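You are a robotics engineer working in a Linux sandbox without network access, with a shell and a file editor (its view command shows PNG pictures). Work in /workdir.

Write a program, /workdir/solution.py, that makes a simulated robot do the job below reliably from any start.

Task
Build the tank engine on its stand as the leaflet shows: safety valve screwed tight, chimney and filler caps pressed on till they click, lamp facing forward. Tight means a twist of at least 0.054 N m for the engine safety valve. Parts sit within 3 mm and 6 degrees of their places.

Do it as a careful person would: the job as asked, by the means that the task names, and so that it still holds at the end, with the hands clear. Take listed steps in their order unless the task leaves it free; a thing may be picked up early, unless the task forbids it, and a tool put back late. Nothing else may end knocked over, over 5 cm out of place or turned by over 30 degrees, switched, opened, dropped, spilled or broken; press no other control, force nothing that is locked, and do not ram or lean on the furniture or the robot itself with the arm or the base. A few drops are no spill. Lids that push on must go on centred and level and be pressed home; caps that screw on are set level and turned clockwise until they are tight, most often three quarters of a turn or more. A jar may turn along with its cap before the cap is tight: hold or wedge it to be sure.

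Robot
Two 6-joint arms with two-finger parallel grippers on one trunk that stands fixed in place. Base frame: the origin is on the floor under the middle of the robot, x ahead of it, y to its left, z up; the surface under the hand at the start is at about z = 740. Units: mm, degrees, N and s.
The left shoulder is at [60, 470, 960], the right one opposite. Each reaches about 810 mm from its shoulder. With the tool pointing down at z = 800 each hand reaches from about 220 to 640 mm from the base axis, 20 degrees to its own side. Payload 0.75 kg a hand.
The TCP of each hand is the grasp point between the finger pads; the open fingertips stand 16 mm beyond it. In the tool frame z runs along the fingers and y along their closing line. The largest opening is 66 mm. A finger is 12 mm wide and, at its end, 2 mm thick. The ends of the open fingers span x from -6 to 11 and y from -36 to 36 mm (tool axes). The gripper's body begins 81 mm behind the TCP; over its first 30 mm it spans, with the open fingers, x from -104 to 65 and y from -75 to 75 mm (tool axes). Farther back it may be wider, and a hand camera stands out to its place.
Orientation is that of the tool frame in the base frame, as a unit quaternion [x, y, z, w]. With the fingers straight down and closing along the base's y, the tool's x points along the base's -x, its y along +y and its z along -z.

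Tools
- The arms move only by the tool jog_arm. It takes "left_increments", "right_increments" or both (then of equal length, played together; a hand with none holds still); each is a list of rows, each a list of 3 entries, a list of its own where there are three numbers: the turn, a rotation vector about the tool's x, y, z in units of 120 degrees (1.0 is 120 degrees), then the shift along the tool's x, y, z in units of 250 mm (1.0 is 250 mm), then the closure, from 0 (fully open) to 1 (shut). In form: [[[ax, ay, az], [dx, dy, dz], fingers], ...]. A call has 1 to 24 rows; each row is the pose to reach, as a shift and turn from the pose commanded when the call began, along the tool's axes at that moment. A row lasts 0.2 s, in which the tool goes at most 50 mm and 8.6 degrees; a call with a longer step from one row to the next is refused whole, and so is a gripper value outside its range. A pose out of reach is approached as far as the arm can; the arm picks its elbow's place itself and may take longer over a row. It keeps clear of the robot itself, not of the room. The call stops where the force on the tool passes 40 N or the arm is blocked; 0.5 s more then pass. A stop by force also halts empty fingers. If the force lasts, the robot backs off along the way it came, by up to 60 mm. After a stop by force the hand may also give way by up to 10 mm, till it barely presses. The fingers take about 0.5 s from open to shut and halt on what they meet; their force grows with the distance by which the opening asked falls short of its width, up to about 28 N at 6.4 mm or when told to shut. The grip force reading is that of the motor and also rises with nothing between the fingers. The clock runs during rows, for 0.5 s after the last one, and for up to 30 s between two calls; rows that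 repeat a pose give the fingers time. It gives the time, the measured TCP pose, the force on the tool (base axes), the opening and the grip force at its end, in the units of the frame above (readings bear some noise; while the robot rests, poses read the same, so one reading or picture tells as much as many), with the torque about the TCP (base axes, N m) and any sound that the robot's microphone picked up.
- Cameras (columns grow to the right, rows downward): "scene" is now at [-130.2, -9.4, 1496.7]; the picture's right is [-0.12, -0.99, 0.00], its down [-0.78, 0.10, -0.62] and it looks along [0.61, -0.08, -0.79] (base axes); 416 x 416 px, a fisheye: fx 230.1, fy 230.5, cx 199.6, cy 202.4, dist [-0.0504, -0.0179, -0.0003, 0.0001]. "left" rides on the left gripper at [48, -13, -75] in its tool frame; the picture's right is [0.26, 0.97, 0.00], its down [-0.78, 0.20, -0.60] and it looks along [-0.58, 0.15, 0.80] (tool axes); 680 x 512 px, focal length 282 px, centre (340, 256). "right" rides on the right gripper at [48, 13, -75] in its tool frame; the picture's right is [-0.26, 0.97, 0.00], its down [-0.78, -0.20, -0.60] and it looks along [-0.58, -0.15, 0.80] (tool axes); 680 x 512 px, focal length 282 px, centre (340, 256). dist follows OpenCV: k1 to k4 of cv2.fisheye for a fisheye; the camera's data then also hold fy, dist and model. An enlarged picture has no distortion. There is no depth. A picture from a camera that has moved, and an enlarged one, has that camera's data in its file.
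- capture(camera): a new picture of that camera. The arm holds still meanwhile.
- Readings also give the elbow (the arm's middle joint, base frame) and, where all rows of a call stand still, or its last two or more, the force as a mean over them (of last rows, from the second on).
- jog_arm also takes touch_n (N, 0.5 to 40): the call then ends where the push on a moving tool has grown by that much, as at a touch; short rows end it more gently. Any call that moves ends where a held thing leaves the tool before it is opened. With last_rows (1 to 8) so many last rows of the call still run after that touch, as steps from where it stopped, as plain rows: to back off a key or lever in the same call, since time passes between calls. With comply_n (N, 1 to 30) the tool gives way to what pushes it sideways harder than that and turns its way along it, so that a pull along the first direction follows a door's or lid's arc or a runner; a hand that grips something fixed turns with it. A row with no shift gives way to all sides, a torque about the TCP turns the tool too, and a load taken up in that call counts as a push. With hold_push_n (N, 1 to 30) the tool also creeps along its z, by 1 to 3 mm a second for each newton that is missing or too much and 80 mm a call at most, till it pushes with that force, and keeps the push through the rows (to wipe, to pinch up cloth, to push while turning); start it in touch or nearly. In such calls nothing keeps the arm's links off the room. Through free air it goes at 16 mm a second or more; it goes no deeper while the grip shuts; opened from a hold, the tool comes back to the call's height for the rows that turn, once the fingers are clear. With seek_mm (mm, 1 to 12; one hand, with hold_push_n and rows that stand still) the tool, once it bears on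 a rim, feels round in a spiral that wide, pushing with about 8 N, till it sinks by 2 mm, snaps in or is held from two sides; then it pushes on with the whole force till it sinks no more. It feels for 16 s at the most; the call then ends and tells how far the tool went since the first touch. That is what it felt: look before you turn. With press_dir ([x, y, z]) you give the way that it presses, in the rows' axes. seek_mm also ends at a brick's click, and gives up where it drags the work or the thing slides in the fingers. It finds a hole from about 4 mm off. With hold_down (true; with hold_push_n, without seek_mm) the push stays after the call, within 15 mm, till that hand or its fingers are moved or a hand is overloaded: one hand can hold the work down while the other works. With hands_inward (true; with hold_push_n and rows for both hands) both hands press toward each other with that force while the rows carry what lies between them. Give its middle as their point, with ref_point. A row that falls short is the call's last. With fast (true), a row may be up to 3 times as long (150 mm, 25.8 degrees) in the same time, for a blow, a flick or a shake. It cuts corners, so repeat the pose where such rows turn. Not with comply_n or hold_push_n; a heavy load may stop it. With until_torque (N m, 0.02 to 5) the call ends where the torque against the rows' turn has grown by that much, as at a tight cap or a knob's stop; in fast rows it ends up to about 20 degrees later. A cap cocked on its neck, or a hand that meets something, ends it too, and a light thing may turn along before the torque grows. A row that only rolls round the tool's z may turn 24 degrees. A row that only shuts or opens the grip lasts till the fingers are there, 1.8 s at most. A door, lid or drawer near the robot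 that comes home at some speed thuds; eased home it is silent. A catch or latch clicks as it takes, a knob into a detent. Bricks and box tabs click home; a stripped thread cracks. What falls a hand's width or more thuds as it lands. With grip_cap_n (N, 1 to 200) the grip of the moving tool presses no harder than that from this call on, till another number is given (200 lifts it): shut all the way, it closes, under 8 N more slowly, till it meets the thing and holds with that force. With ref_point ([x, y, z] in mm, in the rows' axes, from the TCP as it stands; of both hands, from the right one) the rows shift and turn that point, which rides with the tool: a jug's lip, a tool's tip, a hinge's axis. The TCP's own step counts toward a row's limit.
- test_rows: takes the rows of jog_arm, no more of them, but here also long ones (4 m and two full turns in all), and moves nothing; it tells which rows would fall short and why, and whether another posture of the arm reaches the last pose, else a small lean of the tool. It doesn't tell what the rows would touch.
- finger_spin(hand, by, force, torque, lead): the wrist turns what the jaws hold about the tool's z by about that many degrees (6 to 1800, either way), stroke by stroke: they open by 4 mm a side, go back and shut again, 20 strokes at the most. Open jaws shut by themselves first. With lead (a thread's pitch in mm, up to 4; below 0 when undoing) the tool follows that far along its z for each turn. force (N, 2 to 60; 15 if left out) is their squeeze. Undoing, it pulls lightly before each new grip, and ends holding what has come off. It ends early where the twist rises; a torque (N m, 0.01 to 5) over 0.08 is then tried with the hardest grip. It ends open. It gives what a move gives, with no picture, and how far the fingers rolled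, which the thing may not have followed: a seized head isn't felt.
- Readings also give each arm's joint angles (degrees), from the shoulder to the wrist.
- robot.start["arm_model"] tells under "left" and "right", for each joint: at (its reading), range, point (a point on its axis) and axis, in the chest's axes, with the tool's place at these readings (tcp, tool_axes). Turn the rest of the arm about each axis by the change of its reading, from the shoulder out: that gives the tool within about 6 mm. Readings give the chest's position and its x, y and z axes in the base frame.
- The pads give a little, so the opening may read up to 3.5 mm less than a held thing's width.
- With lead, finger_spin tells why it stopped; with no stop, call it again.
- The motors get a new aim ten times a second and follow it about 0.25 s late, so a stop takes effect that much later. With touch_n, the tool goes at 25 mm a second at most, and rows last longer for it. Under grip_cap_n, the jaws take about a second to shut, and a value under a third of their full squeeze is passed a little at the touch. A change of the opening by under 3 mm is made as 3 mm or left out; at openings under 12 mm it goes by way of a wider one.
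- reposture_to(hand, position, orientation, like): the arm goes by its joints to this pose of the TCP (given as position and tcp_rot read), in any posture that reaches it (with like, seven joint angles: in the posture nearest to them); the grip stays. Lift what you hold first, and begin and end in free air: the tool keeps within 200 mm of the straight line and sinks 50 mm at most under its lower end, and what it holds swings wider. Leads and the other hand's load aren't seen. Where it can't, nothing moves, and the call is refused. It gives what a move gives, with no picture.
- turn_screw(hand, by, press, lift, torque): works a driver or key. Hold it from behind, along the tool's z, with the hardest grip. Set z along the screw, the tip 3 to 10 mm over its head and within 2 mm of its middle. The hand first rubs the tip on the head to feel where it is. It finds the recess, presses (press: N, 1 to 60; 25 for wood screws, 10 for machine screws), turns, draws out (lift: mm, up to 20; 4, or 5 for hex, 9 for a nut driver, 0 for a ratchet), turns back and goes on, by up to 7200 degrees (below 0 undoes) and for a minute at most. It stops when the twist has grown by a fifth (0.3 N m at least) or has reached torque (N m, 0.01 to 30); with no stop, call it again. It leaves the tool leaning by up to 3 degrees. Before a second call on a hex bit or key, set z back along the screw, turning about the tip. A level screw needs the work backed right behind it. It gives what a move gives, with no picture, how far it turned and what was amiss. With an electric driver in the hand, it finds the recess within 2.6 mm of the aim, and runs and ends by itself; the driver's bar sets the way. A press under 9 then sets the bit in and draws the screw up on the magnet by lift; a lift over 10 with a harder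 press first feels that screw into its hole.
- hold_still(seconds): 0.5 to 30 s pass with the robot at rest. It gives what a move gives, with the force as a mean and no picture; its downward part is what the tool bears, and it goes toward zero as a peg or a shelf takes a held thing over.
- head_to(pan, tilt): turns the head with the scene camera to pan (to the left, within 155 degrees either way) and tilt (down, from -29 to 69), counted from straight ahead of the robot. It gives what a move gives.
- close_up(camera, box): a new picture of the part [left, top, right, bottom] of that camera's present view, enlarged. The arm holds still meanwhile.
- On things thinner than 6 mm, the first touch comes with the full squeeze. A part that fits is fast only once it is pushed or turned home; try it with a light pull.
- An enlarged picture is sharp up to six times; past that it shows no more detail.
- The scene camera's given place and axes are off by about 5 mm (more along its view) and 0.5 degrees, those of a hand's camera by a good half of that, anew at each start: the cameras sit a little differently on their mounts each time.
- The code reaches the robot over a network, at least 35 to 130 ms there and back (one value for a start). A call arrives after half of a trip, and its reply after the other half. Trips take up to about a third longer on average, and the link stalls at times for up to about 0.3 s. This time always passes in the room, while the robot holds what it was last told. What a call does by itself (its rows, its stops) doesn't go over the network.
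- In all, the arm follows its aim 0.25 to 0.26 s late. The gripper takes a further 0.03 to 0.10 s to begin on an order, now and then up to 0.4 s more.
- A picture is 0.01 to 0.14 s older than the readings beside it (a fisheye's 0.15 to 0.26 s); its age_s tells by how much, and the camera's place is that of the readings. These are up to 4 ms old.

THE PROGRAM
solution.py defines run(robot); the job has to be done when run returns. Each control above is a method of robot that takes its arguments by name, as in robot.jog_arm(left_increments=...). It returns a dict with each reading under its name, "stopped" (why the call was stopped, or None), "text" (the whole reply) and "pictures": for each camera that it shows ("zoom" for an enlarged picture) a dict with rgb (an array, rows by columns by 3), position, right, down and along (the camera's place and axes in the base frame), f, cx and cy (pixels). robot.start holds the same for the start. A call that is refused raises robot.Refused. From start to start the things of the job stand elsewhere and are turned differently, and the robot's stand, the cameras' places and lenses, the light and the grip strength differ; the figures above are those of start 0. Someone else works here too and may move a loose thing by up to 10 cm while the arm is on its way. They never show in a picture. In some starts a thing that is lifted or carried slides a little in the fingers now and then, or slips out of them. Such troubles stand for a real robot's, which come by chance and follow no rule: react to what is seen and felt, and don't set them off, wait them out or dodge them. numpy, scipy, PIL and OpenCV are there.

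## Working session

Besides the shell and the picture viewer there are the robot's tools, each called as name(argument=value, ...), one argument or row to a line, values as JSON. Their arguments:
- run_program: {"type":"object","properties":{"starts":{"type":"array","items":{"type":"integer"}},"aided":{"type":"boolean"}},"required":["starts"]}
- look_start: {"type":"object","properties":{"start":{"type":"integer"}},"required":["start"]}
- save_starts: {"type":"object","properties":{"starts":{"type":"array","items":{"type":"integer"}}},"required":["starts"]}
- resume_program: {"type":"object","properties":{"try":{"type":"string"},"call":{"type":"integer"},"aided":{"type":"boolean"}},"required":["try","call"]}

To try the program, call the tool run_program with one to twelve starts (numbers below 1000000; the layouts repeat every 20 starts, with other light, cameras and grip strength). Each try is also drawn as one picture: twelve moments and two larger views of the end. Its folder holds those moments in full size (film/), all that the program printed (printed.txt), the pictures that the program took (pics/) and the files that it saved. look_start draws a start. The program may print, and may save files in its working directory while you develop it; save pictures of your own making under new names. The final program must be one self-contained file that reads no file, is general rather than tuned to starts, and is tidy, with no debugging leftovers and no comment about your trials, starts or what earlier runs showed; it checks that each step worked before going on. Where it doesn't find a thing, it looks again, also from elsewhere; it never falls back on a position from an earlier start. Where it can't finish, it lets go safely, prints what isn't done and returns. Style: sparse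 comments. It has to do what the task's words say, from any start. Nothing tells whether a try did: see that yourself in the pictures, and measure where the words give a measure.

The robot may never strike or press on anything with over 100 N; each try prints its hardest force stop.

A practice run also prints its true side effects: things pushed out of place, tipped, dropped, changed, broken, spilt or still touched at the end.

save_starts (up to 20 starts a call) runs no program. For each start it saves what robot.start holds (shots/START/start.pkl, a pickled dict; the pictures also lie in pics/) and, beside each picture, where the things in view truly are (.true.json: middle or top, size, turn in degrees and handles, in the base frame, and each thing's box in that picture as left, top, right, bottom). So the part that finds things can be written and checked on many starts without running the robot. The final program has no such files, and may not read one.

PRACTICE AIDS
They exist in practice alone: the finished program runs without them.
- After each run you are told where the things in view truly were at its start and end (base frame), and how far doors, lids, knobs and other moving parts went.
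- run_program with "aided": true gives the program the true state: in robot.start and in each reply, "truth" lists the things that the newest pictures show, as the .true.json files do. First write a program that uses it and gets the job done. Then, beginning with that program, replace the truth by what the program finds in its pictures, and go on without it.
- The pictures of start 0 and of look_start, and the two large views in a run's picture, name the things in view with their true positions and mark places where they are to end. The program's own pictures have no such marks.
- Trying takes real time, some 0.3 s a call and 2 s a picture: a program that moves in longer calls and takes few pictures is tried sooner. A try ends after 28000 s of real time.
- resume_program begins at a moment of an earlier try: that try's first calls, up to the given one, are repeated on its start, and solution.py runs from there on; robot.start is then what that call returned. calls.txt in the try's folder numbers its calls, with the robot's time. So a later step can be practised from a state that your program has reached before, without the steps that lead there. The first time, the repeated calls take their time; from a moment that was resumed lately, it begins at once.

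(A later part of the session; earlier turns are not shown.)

```bash
cd /workdir; cat src/f_arm.py
```

```text
from e_search import *


# ---------------------------------------------------------------- an arm: what it reads, where it truly is, how to move it

OPEN, RUN = 66.0, 14
# Spreads of what makes the readings untrue: the shoulder's pose, the joints' zeros, the tool's mount and a local rest.
ERRORS = np.r_[[7] * 3, [0.6] * 3, 0.7, 1, 1, 2.5, 2.5, 2.5, [1.5] * 3, [0.5] * 3, [0.35] * 3, [0.1] * 3]
SAG, PLAY = np.array([0, 0.15, 0.09, 0, 0, 0]), np.array([0.14, 0.6, 0.4, 0.12, 0.22, 0.15])
PLAY_UNDER_LOAD = np.array([0, 0.06, 0, 0, 0, 0])
NEGLIGIBLE, RUN_UP = np.array([0.04, 0.06, 0.08, 0.15, 0.12, 0.2]), np.array([0.35, 0.5, 0.5, 0.4, 0.4, 0.5])
STIFFNESS, SHOULDER_TORQUE = np.array([240, 240, 240, 120, 120, 120]), 13.5
# Degrees a row: for the elbow by its angle, for a rising shoulder by its overload.
ELBOW_PACE, SHOULDER_PACE = ((20, 35, 50, 65), (0.8, 2, 5, 20)), ((-1.2, -0.6, 0, 0.5), (8, 2.5, 0.8, 0.35))


class Setback(Exception):
    """A step that didn't work out and may be tried again."""


def six(v):
    return frame(rot(v[..., 3:]), v[..., :3])


def torques(hand, q, payload):
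    """What the arm's own weight, and what a load, puts on each joint."""
    T, axes, points = chain(hand, q)

    def of(mass, at, last=5):
        return 9.81e-3 * mass * np.sum(axes * np.cross(at[..., None, :] - points, UP), -1) * (np.arange(6) <= last)

    own = of(1.2, points[..., 1:3, :].mean(-2), 1) + of(1, points[..., 2:4, :].mean(-2), 2) + of(1, points[..., 3, :] + 80 * T[..., :3, 2])
    return own, of(payload, T[..., :3, 3])


def overload(hand, q, payload):
    """By how many N m an arm is too heavy for its shoulder to raise it briskly."""
    return -sum(torques(hand, q, payload))[..., 1] - SHOULDER_TORQUE


def offsets(hand, q, side, payload):
    """How far the joints' commands have to run ahead: by their sag and, on the side that they move to, their friction."""
    own, load = torques(hand, q, payload)
    return SAG * own + np.degrees(load / STIFFNESS) + side * (PLAY + PLAY_UNDER_LOAD * np.abs(own + load))


def between(a, b, count):
    return a + np.multiply.outer(np.arange(1, count + 1) / count, b - a)


def straight(A, B, count):
    change = between(np.zeros(6), np.r_[B[:3, 3] - A[:3, 3], rotvec(B[:3, :3] @ A[:3, :3].T)], count)
    return frame(rot(change[:, 3:]) @ A[:3, :3], A[:3, 3] + change[:, :3])


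def pose_of(picture):
    axes = np.array([picture[name] for name in ("right", "down", "along")]).T
    return frame(Rotation.from_matrix(axes).as_matrix(), picture["position"])


def view_of(picture, camera, screens=()):
    return View(picture["rgb"], picture["f"], (picture["cx"], picture["cy"]), camera, screens)


class Arm:
    """Poses are true ones, in the frame of the bench as seen; joint angles are as read."""

    def __init__(self, robot, hand):
        self.robot, self.hand = robot, hand
        self.tool = Body("palm", SHAPES["palm"], np.eye(4))
        self.camera, self.camera_fits = Camera(camera_mount(hand), self.tool), []
        self.fingers = [Body("finger", SHAPES[name], np.eye(4), self.tool) for name in ("finger", "other finger")]
        self.errors, self.spread = np.zeros(len(ERRORS)), np.diag(ERRORS ** 2)
        self.opening, self.clicked = OPEN, False
        self.load = self.q = self.picture = None
        self.read(robot.start)
        self.command, self.intent, self.side, self.trim = forward(hand, self.q), self.q, np.ones(6), np.zeros(6)
        self.in_step = False

    def read(self, reply):
        hand = self.hand
        q = np.array(reply[hand + "_joint angles"])[[0, 1, 3, 4, 5, 6]] * MIRROR[hand]
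        T, J, weights = forward(hand, q), jacobian(hand, q), np.array([1.5, 1.5, 1.5, 0.3, 0.3, 0.3])
        rest = np.r_[reply[hand + "_position"] - T[:3, 3],
                     rotvec(Rotation.from_quat(reply[hand + "_tcp_rot"]).as_matrix() @ T[:3, :3].T)]
        q += np.linalg.solve(np.eye(6) + J.T * weights @ J, J.T * weights @ rest)
        if self.q is not None:
            kept = np.r_[np.ones(18), np.full(6, np.exp(-norm(q - self.q) / 25))]
            self.errors *= kept
            self.spread = self.spread * np.outer(kept, kept) + np.diag((1 - kept ** 2) * ERRORS ** 2)
        self.reply, self.q, self.width = reply, q, reply[hand + "_width"]
        self.clicked |= bool(re.search("heard.*(snap|click)", reply.get("text", "")))
        self.tool.T = self.pose(q)
        for finger, side in zip(self.fingers, SIDES):
            finger.local = shift(0, side * self.width / 2, 0)

    def call(self, control, **arguments):
        try:
            self.read(getattr(self.robot, control)(**arguments))
        except self.robot.Refused as refusal:
            raise Setback(f"the {self.hand} arm refused: {refusal}") from None

    def ends(self, errors):
        base = shift(SHOULDER[self.hand]) @ six(errors[..., :6]) @ shift(-SHOULDER[self.hand])
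        return base, six(errors[..., 12:18] + errors[..., 18:])

    def pose(self, q, errors=None):
        errors = self.errors if errors is None else errors
        base, mount = self.ends(errors)
        return base @ forward(self.hand, q + errors[..., 6:12]) @ mount

    def joints(self, T):
        base, mount = self.ends(self.errors)
        return joints_for(self.hand, inv(base) @ T @ inv(mount)) - self.errors[6:12]

    def sensitivity(self):
        here = self.tool.at(self.pose(self.q))
        return np.array([offset(self.tool.at(T), here.T) for T in self.pose(self.q, self.errors + np.eye(24) / 100)]).T * 100

    def doubt(self):
        H = self.sensitivity()
        return H @ self.spread @ H.T

    def learn(self, spread):
        """Takes the tool's pose, as just fitted to a picture with that covariance, into the errors."""
        H, seen = self.sensitivity(), self.tool.at(self.tool.T)
        before = H @ self.spread @ H.T
        gain = self.spread @ H.T @ np.linalg.inv(before)
        for _ in range(2):
            self.errors += gain @ offset(seen, self.pose(self.q))
        self.spread -= gain @ (before - spread) @ gain.T
        self.tool.T = self.pose(self.q)

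    def within_reach(self, T, reach=603):
        """Poses drawn in, level, as far as the wrist needs."""
        base, mount = self.ends(self.errors)
        wrist = (inv(base) @ T @ inv(mount) @ [0, 0, -WRIST, 1])[..., :3] - SHOULDER[self.hand]
        excess = norm(wrist[..., :2]) - np.sqrt(np.maximum(reach ** 2 - wrist[..., 2] ** 2, 0))
        return frame(p=-unit(wrist * [1, 1, 0]) * np.maximum(excess, 0)[..., None]) @ T

    def jog(self, poses, **options):
        """Commands poses, a row each; more rows where the elbow is nearly straight, as its friction reads as a force there."""
        poses = np.vstack([self.command[None], poses])
        elbow = joints_for(self.hand, poses)[:, 2]
        counts = np.abs(np.diff(elbow)) // np.interp(np.minimum(elbow[:-1], elbow[1:]), *ELBOW_PACE) + 1
        poses = np.vstack([straight(A, B, int(count)) for A, B, count in zip(poses, poses[1:], counts)])
        for chunk in np.array_split(poses, -(-len(poses) // 24)):
            rows = [[(rotvec(D[:3, :3]) / 120).tolist(), (D[:3, 3] / 250).tolist(), 1 - self.opening / OPEN]
                    for D in inv(self.command) @ chunk]
            self.call("jog_arm", **{self.hand + "_increments": rows}, **options)
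            self.command = chunk[-1]
            if self.reply["stopped"] or "out of reach" in self.reply["text"]:
                self.command, self.intent, self.in_step = forward(self.hand, self.q), self.q, False
                raise Setback(f"the {self.hand} arm stopped: {self.reply['stopped'] or 'out of reach'}")

    @property
    def payload(self):
        return WEIGHTS.get(self.load.kind, 0.02) if self.load else 0

    @property
    def overloaded(self):
        return overload(self.hand, self.q, self.payload) > 0.4

    def follow(self, path, pace=45.0):
        """Runs along a fine path of joint angles at so many mm a row."""
        held, side = [self.intent], [self.side]
        for q in path:
            side.append(np.where((q - held[-1]) * side[-1] < -NEGLIGIBLE, -side[-1], side[-1]))
            held.append(np.where((q - held[-1]) * side[-1] > 0, q, held[-1]))
        held, side = np.array(held), np.array(side)
        self.trim *= np.exp(-(norm(held[-1] - held[0]) / 30) ** 2)
        aims = held + self.trim + offsets(self.hand, held, side, self.payload)
        aims[0] = joints_for(self.hand, self.command)
        steps = forward(self.hand, aims)
        steps = inv(steps[:-1]) @ steps[1:]
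        travel = norm(np.diff(forward(self.hand, held)[:, :3, 3], axis=0))
        rise = -np.diff(held[:, 1]) / np.interp(overload(self.hand, held[1:], self.payload), *SHOULDER_PACE)
        rows = np.max([norm(steps[:, :3, 3]) / 44, norm(rotvec(steps[:, :3, :3])) / 7.8, travel / pace, rise], 0)
        rows = np.r_[0, np.cumsum(rows + 1e-6)]
        marks = np.r_[between(0, max(rows[-1] - max(0.3, min(4.5 / pace, 0.7)), 0.5 * rows[-1]), int(rows[-1]) + 1), rows[-1], rows[-1]]
        self.intent, self.side = held[-1], side[-1]
        self.jog(forward(self.hand, np.stack([np.interp(marks, rows, column) for column in aims.T], 1)))

    def line(self, *poses):
        """The joint path of straight moves through poses."""
        path, last = [], self.pose(self.intent)
        for T in poses:
            count = int(max(norm(T[:3, 3] - last[:3, 3]), norm(rotvec(T[:3, :3] @ last[:3, :3].T))) / 1.5) + 3
            path.append(self.joints(self.within_reach(straight(last, T, count))))
            last = T
        return np.vstack(path)

    def move(self, *poses, **options):
        self.follow(self.line(*poses), **options)

    def slide(self, step, pace=4.0):
        """Shifts the command without turning it; small turns come in jumps."""
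        count = int(np.clip(round(norm(step) / pace), 1, 20))
        self.jog(frame(p=np.vstack([between(np.zeros(3), step, count), step])) @ self.command)
        self.intent = self.q

    def short_of(self, T, point):
        return apply(T, point) - apply(self.tool.T, point)

    def creep(self, T, point, way):
        """Goes on along a way, in short steps, till a point of the tool is where a pose has it or bears on something.

        Returns what is left of the way. It steers only a little, as a joint that had to turn back would stick."""
        left, stalled = self.short_of(T, point) @ way, 0
        for _ in range(14):
            if left < 0.9 or stalled > 7:
                break
            along, aside = min(left, 5.5), self.short_of(T, point) - left * way
            self.slide(along * way + unit(aside) * min(norm(aside), 0.12 * along))
            gained = left - self.short_of(T, point) @ way
            left, stalled = left - gained, stalled + max(along - gained, 2) if gained < 0.5 * along else 0
        return left

    def stir(self, T, point):
        """Leans lightly on what a point of the tool has met above a pose, and feels round in a spiral; True once it sinks."""
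        height, start = -self.short_of(T, point)[2], RANDOM.uniform(0, 360)
        for turns in between(0, 4, 96).reshape(8, -1):
            ring = about("z", start + 360 * turns)[:, 0] * (2 + turns[:, None])
            self.follow(self.joints(self.within_reach(frame(p=ring + (height - 6) * UP) @ T)), pace=2.5)
            if -self.short_of(T, point)[2] < max(height - 3, 1.5):
                self.move(shift(-self.short_of(T, point) - UP) @ T, pace=2.5)
                return True
        return False

    def lower(self, T, point, tolerance):
        """Creeps down to a pose, feeling for the way where it meets something; False if it stays too high."""
        for attempt in range(5):
            if self.creep(T, point, -UP) < tolerance:
                return True
            if attempt == 4 or not self.stir(T, point):
                return False

    def settle(self, T, way, points, tolerance):
        """Comes to a pose with each joint turning as it will further along a way; then again, trimmed by what it missed,
        till points of the tool lie within a tolerance across that way."""
        q = self.joints(T)
        onward = q - self.joints(self.within_reach(shift(-RUN * way) @ T))
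        start = q - np.where(np.abs(onward) > 0.08, np.sign(onward), self.side) * np.maximum(np.abs(onward), RUN_UP)
        for attempt in range(4):
            self.follow(between(self.intent, start, 12), pace=15)
            self.follow(between(start, q, 12), pace=7)
            miss = self.short_of(T, points)
            if miss.mean(0) @ way > 7:
                self.follow(between(q, start, 12), pace=15)
                raise Setback("something is in the hand's way")
            if attempt == 3 or norm(np.cross(miss, way)).max() < tolerance * (1 + attempt / 3):
                return
            self.trim += (0.6 if attempt else 0.85) * (q - self.q)

    def lean(self, force, point):
        """Commands each joint on by what it will yield, so that a point of the tool bears with a force and the arm stays put."""
        change = force + self.reply[self.hand + "_force"]
        change = (change + change @ unit(force) * unit(force)) / 2
        give = np.degrees(change @ np.degrees(jacobian(self.hand, self.q, point)[:3]) / 1000 / STIFFNESS)
        q = joints_for(self.hand, self.command)
        self.jog(forward(self.hand, q + np.vstack([between(0 * give, give, 2 + int(norm(change) / 5)), give])))
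        self.intent = self.q

    def press(self, way, point):
        """Leans on what a point of the tool touches, harder and harder till it clicks; then eases off."""
        before = self.tool.T
        for force in range(12, 30, 4):
            if self.clicked or self.short_of(before, point)[2] > 9:
                break
            self.lean(force * way, point)
        self.lean(way, point)

    def grip(self, opening, **options):
        self.opening = float(np.clip(opening, 0, OPEN))
        self.jog(np.array([self.command] * 2), **options)

    def get_in_step(self):
        """Commands the present posture anew, in free air, after which the commanded pose is known."""
        q = self.q + offsets(self.hand, self.q, 0, self.payload)
        self.command = forward(self.hand, q)
        self.call("reposture_to", hand=self.hand, position=self.command[:3, 3].tolist(),
                  orientation=Rotation.from_matrix(self.command[:3, :3]).as_quat().tolist(),
                  like=np.insert(q * MIRROR[self.hand], 2, 0).tolist())
        self.intent, self.trim, self.in_step = self.q, np.zeros(6), True

    def view(self):
        self.picture = self.robot.capture(camera=self.hand)["pictures"][self.hand]
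        return view_of(self.picture, self.camera, self.fingers)

    def close_up(self, view, body, margin=12):
        """An enlarged view of a body in the last picture, or that picture where the body is large in it."""
        uv = view.project(apply(body.T, hull_corners(body.shape)))
        size = max(1.25 * np.ptp(uv, axis=0).max() + 2 * margin, 100)
        if size > 330:
            return view
        corner = np.clip((uv.min(0) + uv.max(0) - size) / 2, 0, view.size - size)
        zoom = self.robot.close_up(camera=self.hand, box=np.r_[corner, corner + size].astype(int).tolist())["pictures"]["zoom"]
        camera = Camera(frame((inv(pose_of(self.picture)) @ pose_of(zoom))[:3, :3]), view.camera)
        camera.balance = view.camera.balance
        return view_of(zoom, camera, view.screens)

    def find_fingers(self, view):
        """Fits the camera's place on the tool to the fingers in a view of it."""
        given, fingers, found = camera_mount(self.hand), [finger.at(finger.local) for finger in self.fingers], []
        camera = Camera(given)
        views = [View(view.levels[0], view.f, view.centre, camera)]
        for start in [self.camera.local, *frame(p=RANDOM.normal(0, 4, (24, 3))) @ given]:
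            camera.local = start
            fit(views, fingers, {camera: leeway(2.4, 0.3)}, (), (4, 2, 1.2, 0.8), homes={camera: given})
            found.append((edge_support(views, fingers, []), offset(camera, given)))
        self.camera_fits.append(max(found, key=lambda f: f[0] - norm(f[1][:3]) ** 2 / 2500)[1])
        camera.local = given
        nudge(camera, np.median(self.camera_fits, 0))
        self.camera.local = camera.local
```

```bash
cd /workdir; cat src/g_scene.py; cat dev/full.py; cat dev/hook.py; cat dev/pack.py
```

```text
from f_arm import *


# ---------------------------------------------------------------- room for the hand

def hand_skin():
    """Points of a shut hand, how far each goes with half the opening, and the radius that covers the gaps between them."""
    (tip, root), points, radii = SHAPES["finger"].corners[:16].reshape(2, 8, 3)[:, ::2], [], []
    for share in (0, 0.04, 0.09, 0.15, 0.22, 0.3, 0.39, 0.49, 0.6, 0.72, 0.85, 1):
        a, b, c, d = tip + share * (root - tip)
        points += [between(a, c, 4), between(c, d, 1 + int(3 * share)), between(d, b, 4), between(b, a, 1 + int(3 * share))]
        radii += [1.5 * share] * sum(map(len, points[-4:]))
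    knuckle = SHAPES["finger"].skin(120)[0]
    points = np.vstack(points + [knuckle[knuckle[:, 2] < -42]])
    radii = np.r_[radii, np.full(len(points) - len(radii), 4)]
    body, normals = SHAPES["palm"].skin(420)[:2]
    body = np.vstack([body[normals[:, 2] > -0.5], SHAPES["palm"].corners])
    return (np.vstack([points, points * [1, -1, 1], body]), np.repeat([1, -1, 0], [len(points), len(points), len(body)]),
            np.r_[radii, radii, np.full(len(body), 5)])


HAND_POINTS, HAND_SIDES, HAND_RADII = hand_skin()


def hand_points(T, opening):
    """For each tool pose and opening, the points of the hand."""
    R = T[:, :3, :3]
    apart = (R[:, :, 1] * np.reshape(opening, (-1, 1)) / 2)[:, None] * HAND_SIDES[:, None]
    return HAND_POINTS @ np.swapaxes(R, 1, 2) + apart + T[:, None, :3, 3]


def gaps(points, radii, bodies, within=16.0):
    """For each set of balls, how far it stays from the bodies."""
    points, least, reach = np.ascontiguousarray(np.moveaxis(points, -1, 0), np.float32), np.full(len(points), within), within + 5
    low, high = points.min(2).T, points.max(2).T
    for body in sorted(bodies, key=lambda body: norm(body.middle - points[:, :, 0].sum(1) / max(len(least), 1))):
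        corners = np.float32(apply(body.T, hull_corners(body.shape)))
        a, b = corners.min(0) - reach, corners.max(0) + reach
        near = np.flatnonzero(np.all((low < b) & (high > a), 1) & (least > -3))
        x, y, z = points[:, near]
        sets, nth = np.nonzero((z < b[2]) & (x > a[0]) & (x < b[0]) & (y > a[1]) & (y < b[1]))
        depth = body.shape.depth(apply(inv(body.T), points[:, near[sets], nth].T), reach)
        np.minimum.at(least, near[sets], depth - (0 if body.kind in ("table", "board") else radii[nth]))
    return least


def hand_gaps(T, opening, bodies, within=16.0):
    opening = np.broadcast_to(opening, len(T))
    return np.concatenate([np.zeros(0)] + [gaps(hand_points(T[i:i + 200], opening[i:i + 200]), HAND_RADII, bodies, within)
                                           for i in range(0, len(T), 200)])


def part_points(shape, T):
    points = np.vstack([shape.skin(500)[0], hull_corners(shape)[::1 + len(hull_corners(shape)) // 60]])
    return points @ np.swapaxes(T[:, :3, :3], 1, 2) + T[:, None, :3, 3]


def part_gaps(shape, T, bodies, within=16.0):
    points = part_points(shape, T)
    return gaps(points, np.zeros(points.shape[1]), bodies, within)


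# ---------------------------------------------------------------- what is where

SURE, LIKELY = 0.7, 0.56
PAD = np.array([2.8, 0, 12.5])
FLAT_SIDED = ("toolbox", "tank", "bunker")


def doubtful(part):
    return part.carrier is None and len(part.sights) < (3 if part.rivals else 1)


class Scene:
    """The things on the table and the arms among them.

    A loose part has the sights along which a hand has seen it, and rivals: other poses that it may have, in its own
    frame, each with the evidence that it lacks."""

    def __init__(self, robot):
        self.robot, self.arms = robot, [Arm(robot, hand) for hand in HANDS]
        self.bench = self.table = self.leaflet = self.head = self.last_loss = None
        self.floors, self.loose, self.built = [], [], []

    def things(self, *but):
        """All that can hide something."""
        return [body for body in (self.bench, self.table, self.leaflet, *self.built, *self.loose) if body not in but]

    def obstacles(self, *but):
        held = [arm.load for arm in self.arms]
        return [body for body in (*self.floors, self.leaflet, *self.built, *self.loose) if body not in (*but, *held)]

    def missing(self):
        kinds = [part.kind for part in self.loose + self.built]
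        return [kind for kind, count in KIT.items() for _ in range(count - kinds.count(kind))]

    def forget(self, part):
        self.loose.remove(part)
        self.last_loss = part.middle

    def over_engine(self, places):
        x, y, z = apply(inv(self.bench.T), places).T
        return (np.abs(x) < 130) & (np.abs(y) < 50) & (z > 40)

    def grounds(self, part):
        """What a part lies on, where that is known."""
        return [] if self.built and self.over_engine(part.middle) else [self.bench, self.table]

    # ---- moving about

    def room(self, arm, T):
        """How far a hand and its load stay from all else at some poses."""
        gap = hand_gaps(T, max(arm.opening, arm.width), self.obstacles())
        return np.minimum(gap, part_gaps(arm.load.shape, T @ arm.load.local, self.obstacles())) if arm.load else gap

    def route(self, arm, goal):
        """A joint path to a pose: up, across at the lowest level that is free, and down."""
        start = arm.pose(arm.intent)
        across = arm.pose(np.vstack([arm.intent, between(arm.intent, arm.joints(goal), 40)]))
        lowest = hand_points(across, OPEN)[..., 2].min(1)
        if arm.load:
            lowest = np.minimum(lowest, part_points(arm.load.shape, across @ arm.load.local)[..., 2].min(1))
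        needed = np.repeat(np.insert(np.minimum(self.room(arm, across[[0, -1]]), 4), 1, 13.5) - 1.5, [6, 21, 6])
        found = []
        for slant in (0, 1):
            for level in self.bench.T[2, 3] + np.array([25, 50, 80, 110, 150, 190, 230, 290]):
                ways = UP + slant * across[:, :3, 2] * [1, 1, 0] / np.minimum(across[:, 2:3, 2], -0.7)
                raised = frame(p=np.maximum(level - lowest, 0)[:, None] * ways) @ across
                poses = np.vstack([straight(start, raised[0], 12), raised, straight(raised[-1], goal, 12)])
                reach = np.interp(np.arange(65), [0, 12, 52, 64], [603, 594, 594, 603])
                path = np.clip(arm.joints(arm.within_reach(poses, reach)), Q_LOW - 8, Q_HIGH + 4)
                found.append(((self.room(arm, arm.pose(path[::2])) - needed).min(), path))
                if found[-1][0] > 0:
                    return path
        spare, path = max(found, key=lambda f: f[0])
        if spare < -3:
            raise Setback("there is no free way for the hand")
        return path

    def relieve(self, arm):
        """Lifts a load that is too much for the shoulder by the elbow, and swings it inward before the shoulder follows."""
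        hand, q = arm.hand, arm.intent
        R, wrist = forward(hand, q)[:3, :3], chain(hand, np.r_[q[:2], min(q[2], 23), q[3:]])[2][3]
        turns = RANDOM.normal(0, 1, (600, 3)) * np.linspace(0, 40, 600)[:, None]
        swung = joints_for(hand, frame(rot(turns) @ R, wrist) @ shift(0, 0, WRIST))
        cost = norm(turns) / 40 + 4 * np.maximum(overload(hand, swung, arm.payload), 0) + np.abs(swung - q).max(1) / 100
        cost[joint_room(swung + [0, -5, 20, 0, 0, 0]) < 0] += 100
        paths = [np.vstack([between(swung[0], swung[i], 8), between(swung[i], swung[i] + [0, -20, 22, 0, 0, 0], 8)])
                 for i in np.argsort(cost)[:60]]
        wanted = min(self.room(arm, arm.pose(swung[:1]))[0], 12) - 2
        path = max(paths, key=lambda path: min(self.room(arm, arm.pose(path)).min(), wanted))
        arm.follow(between(q, swung[0], 8), pace=8)
        arm.follow(path, pace=20)

    def lift(self, arm, goal):
        if arm.overloaded:
            self.relieve(arm)
        else:
            arm.move(goal, pace=8)

    def steady(self, arm):
        """Has an arm that was stopped rise clear and get in step again."""
        if not arm.in_step:
            if self.bench and not arm.overloaded:
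                arm.slide(arm.short_of(arm.within_reach(shift(0, 0, 45) @ arm.tool.T, 596), PAD), pace=10)
            arm.get_in_step()

    def park(self, arm):
        self.steady(arm)
        q = joints_for(arm.hand, frame(DOWN, SHOULDER[arm.hand] * [1, 1.15, 1] + [280, 0, 70]))
        if norm(q - arm.q) > 8:
            arm.follow(self.route(arm, arm.pose(q)) if self.bench else between(arm.intent, q, 40))

    def travel(self, arm, goal):
        self.park(next(other for other in self.arms if other is not arm))
        self.steady(arm)
        if arm.overloaded:
            self.relieve(arm)
        arm.follow(self.route(arm, arm.within_reach(goal, 600)))

    def peer(self, aim, distance=140, toward=None, arms=None, count=4000):
        """Takes a hand, and returns it, to where its camera sees a body well: along a direction or else aslant and anew."""
        points = apply(aim.T, aim.shape.skin(40)[0]) if aim.shape else aim.middle[None]
        distance += 1.2 * aim.shape.radius if aim.shape else 0
        R = about("z", RANDOM.uniform(0, 360, count)) @ rot(RANDOM.normal(0, 21, (count, 3)) * [1, 1, 0]) @ DOWN
        away = RANDOM.uniform(1, 2.2, count)
        rays = unit(RANDOM.uniform([-0.3, -0.6, 1], [0.3, -0.3, 1], (count, 3))) * distance * away[:, None]
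        found = []
        for arm in arms or self.arms:
            T = frame(R, aim.middle - np.einsum("nij,nj->ni", R, apply(arm.camera.local, rays)))
            q, eyes = arm.joints(T), (T @ arm.camera.local)[:, :3, 3]
            sights = aim.middle - eyes
            cost = np.abs(q - arm.q).max(1) / 60 + 2 * away + np.where(joint_room(q) > 6, 0, np.inf)
            cost += np.abs(angle(sights, -UP) - 38) / 12 if toward is None else angle(sights, toward) / 8
            for seen in aim.sights[-3:]:
                cost += 5 * np.maximum(1 - angle(sights, seen) / 50, 0)
            best = np.argsort(cost)[:200]
            best = best[np.isfinite(cost[best]) & (hand_gaps(T[best], arm.opening, self.obstacles(), 25.0) > 20)]
            found += [(cost[i] - 6 * in_sight(eyes[i], points, self.things(aim), 5).mean(), arm, T[i]) for i in best[:30]]
        if not found:
            raise Setback(f"no hand gets a view of the {aim.kind}")
        _, arm, goal = min(found, key=lambda f: f[0])
        self.travel(arm, goal)
        return arm

    # ---- the head's camera

    def overview(self):
        """The whole table, joined from enlarged pictures, with the arms out of the way."""
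        for arm in self.arms:
            self.park(arm)
        if self.head is None:
            self.robot.head_to(pan=0, tilt=50)
        picture = self.robot.capture(camera="scene")["pictures"]["scene"]
        given = Camera(pose_of(picture))
        area = np.stack(np.meshgrid(np.arange(230, 830, 20), np.arange(-690, 600, 20), [740, 830]), -1).reshape(-1, 3)
        flat = apply(inv(given.T), area)
        flat = flat[:, :2] / flat[:, 2:]
        slant = np.arctan(norm(flat))
        bent = slant * np.polyval([*picture.get("dist", [])[::-1], 1], slant ** 2)
        pixels = unit(flat) * bent[:, None] * picture["f"] + [picture["cx"], picture["cy"]]
        tiles = []
        for cell in np.unique((pixels - pixels.min(0)) // 64, axis=0):
            corner = np.clip(pixels.min(0) + 64 * cell - 3, 0, np.array(picture["rgb"].shape[1::-1]) - 70).astype(int)
            zoom = self.robot.close_up(camera="scene", box=[*corner.tolist(), *(corner + 70).tolist()])["pictures"]["zoom"]
            tiles.append(view_of(zoom, Camera(pose_of(zoom))))
        view = mosaic(tiles, given, 1100, flat.min(0), flat.max(0))
        view.screens = [Body("shroud", SHAPES["shroud"], arm.tool.T) for arm in self.arms]
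        view.camera = self.head = self.head or given
        return view

    def find_fixtures(self):
        for _ in range(3):
            self.head = None
            view = self.overview()
            self.bench = find_bench(view, 749)
            if self.bench:
                self.table = Body("table", SHAPES["table"], self.bench.T)
                self.floors = [self.table] + [Body(kind, SHAPES[kind], self.bench.T) for kind in ("board", "fixtures")]
                self.floors.append(Body("platform", SHAPES["platform"], np.eye(4)))
                self.leaflet = find_leaflet(Canvas(view, [self.bench, self.table], 4), self.bench)
                return view
        raise Setback("the stand isn't in sight")

    def search(self, canvas, kind, others, centre, reach):
        """The likeliest poses of a part within reach of a centre, on the table or on the engine."""
        def on_table(places):
            x, y, _ = apply(inv(self.bench.T), places).T
            return (norm(places - centre) < reach) & (np.abs(x) < 630) & (y < 250) & (y > -420)

        def on_engine(places):
            return (norm(places - centre) < reach) & self.over_engine(places)

        level = self.bench.T[2, 3]
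        found = search(canvas, kind, others, [self.bench, self.table], level - 4, on_table)
        for height in (61, 90, 119) if len(self.built) > 2 else ():
            found += search(canvas, kind, others, [], level + height, on_engine, 2)
        return ranked(found)

    def find_parts(self, view, step, reach=np.inf):
        """Searches a picture for the parts whose places aren't known; returns those that it finds."""
        canvas, count = Canvas(view, self.things(), step), len(self.loose)
        for kind in self.missing():
            found = self.search(canvas, kind, self.things(), view.eye, reach)
            if found and found[0][0].match > LIKELY and found[0][0].total > 0:
                part = found[0][1]
                poses = [other.T for _, other in found[1:4] if norm(other.middle - part.middle) < 25] + look_alikes(part)
                part.rivals = [(0, inv(part.T) @ T) for T in poses]
                self.loose.append(part)
                canvas.add(part)
        return self.loose[count:]

    # ---- the hands' cameras

    def look(self, arm, fingers=False):
        """A picture from a hand, whose true pose is then learnt from the bench and the engine in it."""
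        view = arm.view()
        if fingers:
            arm.find_fingers(view)
        self.locate(arm, view)
        return view.frozen()

    def locate(self, arm, view):
        tool, spread = arm.tool, arm.doubt()
        blur = np.sqrt(np.trace(spread[:3, :3])) + 3 * np.sqrt(np.trace(spread[3:, 3:]))
        marks = [self.bench] + [part for part in self.built if part.shape.radius > 40]
        free = {tool: spread} | {part: leeway(0.3, 0.2) for part in marks if part.kind == "chassis"}
        start, others = {body: body.local for body in free}, self.things(*marks)
        if blur > 6:
            large, found = marks + [part for part in self.loose if part.shape.radius > 25], []
            for attempt in range(10):
                tool.local = start[tool]
                nudge(tool, 0.8 * bool(attempt) * RANDOM.multivariate_normal(np.zeros(6), spread))
                fit([view], large, {tool: 4 * spread}, (), np.geomspace(1.5 * blur, 2.5, 4), 100, start)
                found.append((edge_support([view], large, []), tool.local))
                if found[-1][0] > 0.66:
                    break
            tool.local = max(found, key=lambda f: f[0])[1]
            spreads = fit([view], marks, free, others, (4, 2, 1.2), 400, start)
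        else:
            spreads = fit([view], marks, free, others, (3 + 1.5 * blur, 2, 1.2), 400, start, guesses=400)
        if edge_support([view], marks, others) > 0.5:
            arm.learn(spreads[tool])
            balance_by_board(view, self.bench, self.things(self.bench))
        else:
            for body, local in start.items():
                body.local = local

    def calibrate(self, arm):
        """Learns an arm's errors from views of the bench, and its camera's place from its fingers in them."""
        side = np.sign(SHOULDER[arm.hand][1])
        middle = self.bench.T[:3, 3] + [-40, 0, 0]
        for opening, out, toward in ((50, 230, (1, -0.5, -1.6)), (28, 120, (0, -1, -1.3)), (12, 200, (0.5, 0.6, -1.6))):
            arm.opening, spot = opening, shift(middle + [0, side * (out + max(0, -side * middle[1])), 0])
            with suppress(Setback):
                self.look(self.peer(Body("bench", None, spot), 240, np.multiply(toward, [1, side, 1]), [arm]), fingers=True)

    def confirm(self, arm, view, part):
        """Fits a loose part to a hand's view, weighing its rivals and, if it matches badly, all around; False if it's gone."""
        others, near = self.things(part), arm.close_up(view, part)

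        def weigh(handicap, T):
            proof, body = polish(near, part.at(T), others, self.grounds(part.at(T)))
            return proof._replace(total=proof.total - handicap), body

        found = ranked([weigh(handicap, part.T @ D) for handicap, D in [(0, np.eye(4))] + part.rivals])
        if found[0][0].match < SURE:
            canvas = Canvas(view, others, 1 if part.shape.radius < 30 else 2)
            wider = self.search(canvas, part.kind, others, part.middle, 130 + part.shape.radius)
            if wider and wider[0][0].match > 0.5:
                fresh = wider[0][1]
                near = arm.close_up(view, fresh) if norm(fresh.middle - part.middle) > 6 else near
                found = ranked(found + [weigh(6, T) for T in [body.T for _, body in wider[:3]] + look_alikes(fresh)])
        proof, best = found[0]
        stayed = alike(part.kind, best.T, part.T, 5, 10)
        if proof.match < (0.45 if stayed and part.sights else LIKELY):
            self.forget(part)
            return False
        part.T = nearest_twin(part.kind, best.T, part.T)
        part.sights = part.sights[0 if stayed else -1:] + [best.middle - view.eye]
        part.rivals = [(proof.total - other.total, inv(part.T) @ body.T) for other, body in found[1:4]
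                       if proof.total - other.total < np.clip(0.15 * proof.total, 12, 40) and norm(body.middle - best.middle) < 25]
        return True

    def inspect(self, arm, aim):
        """Looks with a hand at its aim, at the other parts in doubt that show well, and for missing ones."""
        view = self.look(arm)
        for part in list(self.loose):
            sight = part.middle - view.eye
            telling = norm(sight) < 230 + 3 * part.shape.radius and all(angle(sight, seen) > 25 for seen in part.sights)
            if part is aim or doubtful(part) and telling and view.shows(part, self.things(part)) > 0.8:
                self.confirm(arm, view, part)
        for part in self.find_parts(view, 1, 450) if self.missing() else ():
            self.confirm(arm, view, part)

    def survey(self, kinds):
        """Has a near look at each part in doubt, and at all the table while one of some kinds is missing."""
        spots = list(apply(self.bench.T, [(x * s, y, 0) for y, s in ((-130, 1), (110, -1)) for x in range(-480, 481, 240)]))
        if self.last_loss is not None:
            spots = sorted(spots + [self.last_loss] * 2, key=lambda spot: norm(spot - self.last_loss))
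        spots, seen = [Body("table", None, shift(spot)) for spot in spots], []
        for _ in range(60):
            parts, wanting = [part for part in self.loose if doubtful(part)], set(kinds) & set(self.missing())
            if not parts and not (wanting and spots):
                break
            aim = max(parts, key=lambda part: part.middle[1]) if parts else spots.pop(0)
            try:
                aim.sights = aim.sights if parts else seen[-1:]
                arm = self.peer(aim, 140 if parts else 220)
                seen.append(aim.middle - arm.camera.middle)
                self.inspect(arm, aim)
            except Setback:
                aim.sights.append(-UP)
        if set(kinds) & set(self.missing()):
            self.find_parts(self.overview(), 2)

    def look_at_load(self, arm):
        """Learns how the held part sits in the fingers; False if that is other than thought, or can't be made out."""
        part, view = arm.load, self.look(arm)
        near, others, axes, start = arm.close_up(view, part), self.things(part), arm.tool.T[:3, :3], part.T
        skew, pad = 0.25 if part.kind in FLAT_SIDED else 1.5, apply(arm.tool.T, PAD)
        fit([near], [part], {part: leeway([1, 0.5, 1], [skew, 4, skew], axes)}, others, (3, 1.5, 1))
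        total, match, _ = np.max([evidence([near], part.at(T), others) for T in (start, part.T)], 0)
        turns = (0, -12, 12, -28, 28, -45, 45, -65, 65, -90, 90)[:0 if match > SURE else 5 if match > 0.4 else None]
        tries = [(part.T @ D, 0) for _, D in part.rivals]
        tries += [(shift(0, 0, -slide) @ turned(start, rot(turn * axes[:, 1]), pad), match + 0.05) for turn in turns for slide in (0, 6)]
        total += np.clip(0.1 * total, 10, 40)
        for T, needed in tries:
            other = part.at(T)
            fit([near], [other], {other: leeway([3, 0.7, 3], [skew, 10, skew], axes)}, others, (7, 3.5, 2, 1), 150)
            proof = evidence([near], other, others)
            if proof.total > total and proof.match > max(needed, LIKELY):
                part.T, part.rivals, total, match = other.T, [], proof.total, proof.match
        if part.kind == "lamp":
            spin([near], part, others, 180, 20)
            spin([near], part, others, 12, 2)
        return alike(part.kind, part.T, start, 3, 7) and (match > 0.4 or part.shape.radius < 25)
import sys; sys.path.insert(0,'/workdir/dev')
from hook import *
def overtighten(B,part,name):
    if name!='safety valve' or G.get('tested'): return
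    G['tested']=1; old=i_build.VALVE_GRIP; i_build.VALVE_GRIP=200; say('FULLGRIP begins')
    try: say('FULLGRIP',B.fasten(part,name))
    except Setback as e: say('FULLGRIP',e); B.recover()
    finally: i_build.VALVE_GRIP=old
@experiment(5400)
def run(robot):
    B=G['B']=Builder(install(robot)); LOG.append(G['spy'].texts)
    wrap(Builder,'adopt',lambda *a:0,overtighten)
    B.build()
    B.empty_hands()
    for arm in B.scene.arms: B.scene.park(arm)
    print('undone',[n for n in SEATS if n not in B.fitted])
"""logging wrappers for development runs"""
import sys; sys.path.insert(0,'/workdir/dev')
from dv import *
import i_build, g_scene, f_arm, e_search, h_plan
from i_build import *
class Spy:
    def __init__(s,robot,n=0): s.r=robot; s.n=n; s.start=robot.start; s.Refused=robot.Refused; s.truth={}; s.t=0; s.texts=[]
    def __getattr__(s,name):
        f=getattr(s.r,name)
        def call(**k):
            s.n+=1; r=f(**k); s.t=r.get('time_s',s.t); t=r.get('truth') or []
            s.seen=t['things'] if isinstance(t,dict) else t
            extra=[l for l in r['text'].split('\n') if l and not l.startswith(('left','right','time','chest','head','stops so','truth','pic','The pic'))]
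            if extra and name not in('capture','close_up'): say('   !',name,str(extra)[:400])
            if name not in('capture','close_up'): s.texts.append((s.n,r['text']))
            return r
        return call
G={}
def say(*a):
    print('%d %.0fs'%(G['spy'].n,G['spy'].t),*[np.round(x,1).tolist() if isinstance(x,np.ndarray) else '%.2f'%x if isinstance(x,float) else x for x in a],file=G['f'],flush=True)
def wrap(cls,name,after,before=None):
    f=getattr(cls,name)
    def g(*a,**k):
        b=before(*a,**k) if before else None; r=f(*a,**k); after(r,b,*a,**k); return r
    setattr(cls,name,g)
def snap(tag,view,bodies,others):
    os.makedirs('o',exist_ok=True); im=draw(view,bodies,others,count=400)
    cv2.imwrite('o/%04d_%s.jpg'%(G['spy'].n,tag.replace(' ','')),im[:,:,::-1],[1,88])
def state(B):
    spy=B.scene.robot; holders=[B.scene]+B.scene.arms
    for h in holders: h.robot=None
    keep=[(a.picture,a.reply) for a in B.scene.arms]
    for a in B.scene.arms: a.picture=None; a.reply={k:v for k,v in a.reply.items() if k!='pictures'}
    import io; buf=io.BytesIO(); P=pickle.Pickler(buf); ids={id(v):k for k,v in SHAPES.items()}
    P.persistent_id=lambda o: ids.get(id(o)); P.dump(B)
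    for h in holders: h.robot=spy
    for a,(p,r) in zip(B.scene.arms,keep): a.picture,a.reply=p,r
    return buf.getvalue()
def restore(data,robot=None):
    import io; U=pickle.Unpickler(io.BytesIO(data) if isinstance(data,bytes) else open(data,'rb')); U.persistent_load=SHAPES.get; B=U.load()
    for h in [B.scene]+B.scene.arms: h.robot=robot
    return B
def keep(B,tag):
    os.makedirs('s',exist_ok=True); open('s/%04d_%s.pkl'%(G['spy'].n,tag.replace(' ','')),'wb').write(state(B))
def truth_of(part):
    X=[x for x in getattr(G['spy'],'seen',[]) if NAMES.get(x['name'])==part.kind]
    if not X: return ''
    x=min(X,key=lambda x:norm(part.middle-x['centre'])); return 'truth-me %s t%s y%s'%((x['centre']-part.middle).round(1).tolist(),x['tilt'],x['yaw'])
def install(robot,n=0,pics=True):
    import traceback
    spy=G['spy']=Spy(robot,n); G['f']=open('trace.txt','w') if pics else sys.stdout; i_build.print=lambda *a:say('>>>',*a)
    if G.get('done'): return spy
    G['done']=1
    def rec(r,b,arm,*a,**k): G['view']=r
    wrap(Arm,'close_up',rec)
    def looked(r,b,S,arm,*a,**k):
        G['view']=r; d=offset(arm.tool,b)
        if norm(d[:3])>.8 or norm(d[3:])>.3: say('   look',arm.hand,d)
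        elif norm(d)==0: say('   look',arm.hand,'NOT LOCATED')
        snap('look',r,[S.bench]+S.built+S.loose+arm.fingers,[]); keep(G['B'],'look')
    def exam(r,T,S,arm,view,part):
        v=G['view']; e=evidence([v],part,S.things(part))
        say('  exam',part.kind,r,'m %.2f sh %.2f'%e[1:],np.r_[part.middle-part.at(T).middle,misturn(part.kind,T,part.T)],'up %.2f'%part.T[2,2],'riv',[round(float(h)) for h,_ in part.rivals],truth_of(part)); snap('exam_'+part.kind,v,[part],S.things(part))
    def load(r,b,S,arm):
        part=arm.load; v=G['view']; e=evidence([v],part,S.things(part)); R=np.kron(np.eye(2),arm.tool.T[:3,:3].T)
        say('  load',part.kind,r,'m %.2f sh %.2f'%e[1:],R@offset(part,arm.tool.T@b),'w',arm.width,truth_of(part)); snap('load_'+part.kind,v,[part],S.things(part))
    def seated(r,b,B,arm,part,name):
        v=G['view']; e=evidence([v],part,B.scene.things(part)); d=inv(B.seat_pose(name))@nearest_twin(part.kind,part.T,B.seat_pose(name))
        say('SEATED' if r else 'NOT SEATED',name,'m %.2f'%e.match,d[:3,3],rotvec(d[:3,:3]),'hd %.0f'%heading(part.T),'views',len(part.sights),truth_of(part),'cpu %.0f'%time.process_time(),'wall %.0f'%(time.time()-T0)); snap('seat_'+name,v,[part],B.scene.things(part))
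    if pics:
        wrap(Scene,'look',looked,lambda S,arm,*a,**k:arm.tool.T)
        wrap(Scene,'confirm',exam,lambda S,arm,view,part:part.T); wrap(Scene,'look_at_load',load,lambda S,arm:arm.load.local)
        wrap(Builder,'seated',seated); wrap(Builder,'adopt',lambda r,b,B,part,name:(say('FITTED',name),keep(B,'after_'+name)))
        wrap(Scene,'find_parts',lambda r,b,S,v,*a,**k:(say('found',[p.kind for p in r],'missing',S.missing()),snap('parts',v,[S.bench]+S.loose,[]) if r else 0))
    def leg(r,b,P,*a,**k):
        say(' plan',P.part.kind,*(('none',) if r is None else (r.arm.hand,'cost',r.cost,'final' if r.final else 'stage %s'%r.target[:3,3].round(),'tilts %.0f %.0f'%(angle((r.source@r.grasp)[:3,2],-UP),angle((r.target@r.grasp)[:3,2],-UP)),'w',float(r.width))),'%.1fs'%(time.process_time()-b))
    wrap(Planner,'first_leg',leg,lambda *a,**k:time.process_time()); wrap(Planner,'in_place',leg,lambda *a,**k:time.process_time())
    wrap(Arm,'follow',lambda r,b,arm,*a,**k:say('    follow',arm.load and arm.load.kind,(forward(arm.hand,arm.q)-forward(arm.hand,arm.intent))[:3,3],'q3 %.0f'%arm.q[2],'F %.0f'%norm(np.array(arm.reply[arm.hand+'_force']))))
    wrap(Arm,'settle',lambda r,b,arm,T,way,pts,*a,**k:say('   settle',arm.short_of(T,pts),'calls',G['spy'].n-b),lambda *a,**k:G['spy'].n)
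    wrap(Arm,'creep',lambda r,b,arm,T,p,*a,**k:say('    creep',-arm.short_of(T,p),rotvec(arm.tool.T[:3,:3]@T[:3,:3].T),'F %.0f'%norm(np.array(arm.reply[arm.hand+'_force']))))
    wrap(Arm,'stir',lambda r,b,arm,T,p:say('   STIR',r,-arm.short_of(T,p),'calls',G['spy'].n-b),lambda *a:G['spy'].n)
    wrap(Scene,'relieve',lambda r,b,S,arm:say('   RELIEVE',b,arm.q,overload(arm.hand,b,arm.payload),overload(arm.hand,arm.q,arm.payload)),lambda S,arm:arm.q)
    wrap(Arm,'press',lambda r,b,arm,way,p:say('   press',arm.clicked,-arm.short_of(b[0],p),'calls',G['spy'].n-b[1]),lambda arm,*a:(arm.tool.T,G['spy'].n))
    wrap(Arm,'grip',lambda r,b,arm,o,**k:say('    grip',float(o),'w',arm.width,'f',arm.reply[arm.hand+'_grip_force'],(arm.tool.T-b)[:3,3]),lambda arm,*a,**k:arm.tool.T)
    adv=Builder.advance
    def advance(B,*a):
        try: return adv(B,*a)
        except Setback: raise
        except Exception: say('BUG',traceback.format_exc()[-700:]); raise
    Builder.advance=advance
    return spy
T0=time.time()
"""python3 dev/pack.py [out]: joins src/*.py into one file"""
import glob,re,sys
text=''
for f in sorted(glob.glob('/workdir/src/[a-i]_*.py')):
    s=open(f).read()
    s=re.sub(r'^from [a-i]_\w+ import \*\n','',s,flags=re.M)
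    text+=s.rstrip('\n')+'\n'
text=re.sub(r'\n{4,}','\n\n\n',text)
open(sys.argv[1] if len(sys.argv)>1 else '/workdir/solution.py','w').write(text)
print(len(text.split('\n')),'lines',len(text),'bytes')
```

```bash
cd /workdir; sed -n '/^9[0-9] /,/^16[0-9] /p' runs/034_start49/trace.txt | cut -c1-220 | grep -v "follow" | head -90
```

```text
90 113s  plan cap right cost 18.90 stage [ 393. -273.  750.] tilts 40 40 w 15.00 12.8s
93 140s    look right [-0.3, 0.9, -0.3, -0.0, -0.0, 0.0]
94 140s   exam cap True m 0.83 sh 1.00 [0.4, -0.4, 0.3, 0.2, -0.5, -0.2] up 1.00 riv [] truth-me [4.2, 6.4, -0.9] t0 y79.0
100 148s    settle [[-0.8, -1.2, -0.7]] calls 6
102 150s     creep [5.9, 1.3, 8.0] [0.6, -1.4, -0.3] F 15
103 152s >>> left filler cap: the fingers didn't get round the cap
103 152s  plan cap right cost 20.13 stage [ 393. -273.  750.] tilts 40 40 w 15.00 12.1s
106 168s   exam cap True m 0.80 sh 1.00 [-0.1, -0.0, -0.1, -0.0, -0.1, 0.3] up 1.00 riv [] truth-me [4.3, 6.4, -0.9] t0 y79.0
114 180s    settle [[-0.3, 0.1, -4.0]] calls 8
116 182s     creep [2.2, 3.1, 11.6] [-0.0, -1.2, 0.7] F 25
117 184s >>> left filler cap: the fingers didn't get round the cap
117 184s  plan cap right cost 25.11 stage [ 393. -273.  750.] tilts 40 40 w 15.00 11.4s
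120 198s   exam cap True m 0.86 sh 1.00 [-0.1, -0.1, 0.7, 0.1, 0.1, -0.2] up 1.00 riv [] truth-me [4.3, 6.5, -1.6] t0 y79.0
128 211s    ! jog_arm ['stopped in row 5 (right hand): the force on the tool passed its limit at 40 N (the readings are from after the stop); the commanded pose is now the measured one']
128 211s >>> left filler cap: the right arm stopped: stopped in row 5 (right hand): the force on the tool passed its limit at 40 N (the readings are from after the stop); the commanded pose is now the measured one
130 213s  plan cap right cost 26.95 stage [ 393. -273.  750.] tilts 40 40 w 15.00 8.2s
132 224s    look right [-0.2, -0.6, 1.6, 0.0, 0.1, -0.0]
133 224s   exam cap True m 0.87 sh 1.00 [-0.4, -0.7, 0.9, -0.0, 0.1, 0.1] up 1.00 riv [] truth-me [4.7, 7.2, -2.4] t0 y79.0
141 236s    settle [[-1.7, -3.4, -3.0]] calls 8
143 238s     creep [3.9, 4.9, 10.4] [0.8, -0.8, 0.1] F 20
144 240s >>> right filler cap: the fingers didn't get round the cap
144 240s  plan cap right cost 32.40 stage [ 393. -273.  750.] tilts 40 40 w 15.00 9.0s
146 252s    look right [-0.2, -0.4, 1.5, -0.0, 0.1, -0.1]
147 252s   exam cap True m 0.79 sh 1.00 [-0.0, -0.2, 0.4, 0.0, 0.1, -0.1] up 1.00 riv [] truth-me [4.8, 7.4, -2.8] t0 y79.0
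155 264s    settle [[1.6, 1.1, 2.1]] calls 8
156 266s    ! jog_arm ['stopped in row 2 (right hand): the force on the tool passed its limit at 40 N (the readings are from after the stop); the commanded pose is now the measured one']
156 266s >>> right filler cap: the right arm stopped: stopped in row 2 (right hand): the force on the tool passed its limit at 40 N (the readings are from after the stop); the commanded pose is now the measured one
158 268s  plan cap right cost 36.33 stage [ 298. -104.  741.] tilts 40 40 w 15.00 8.7s
```

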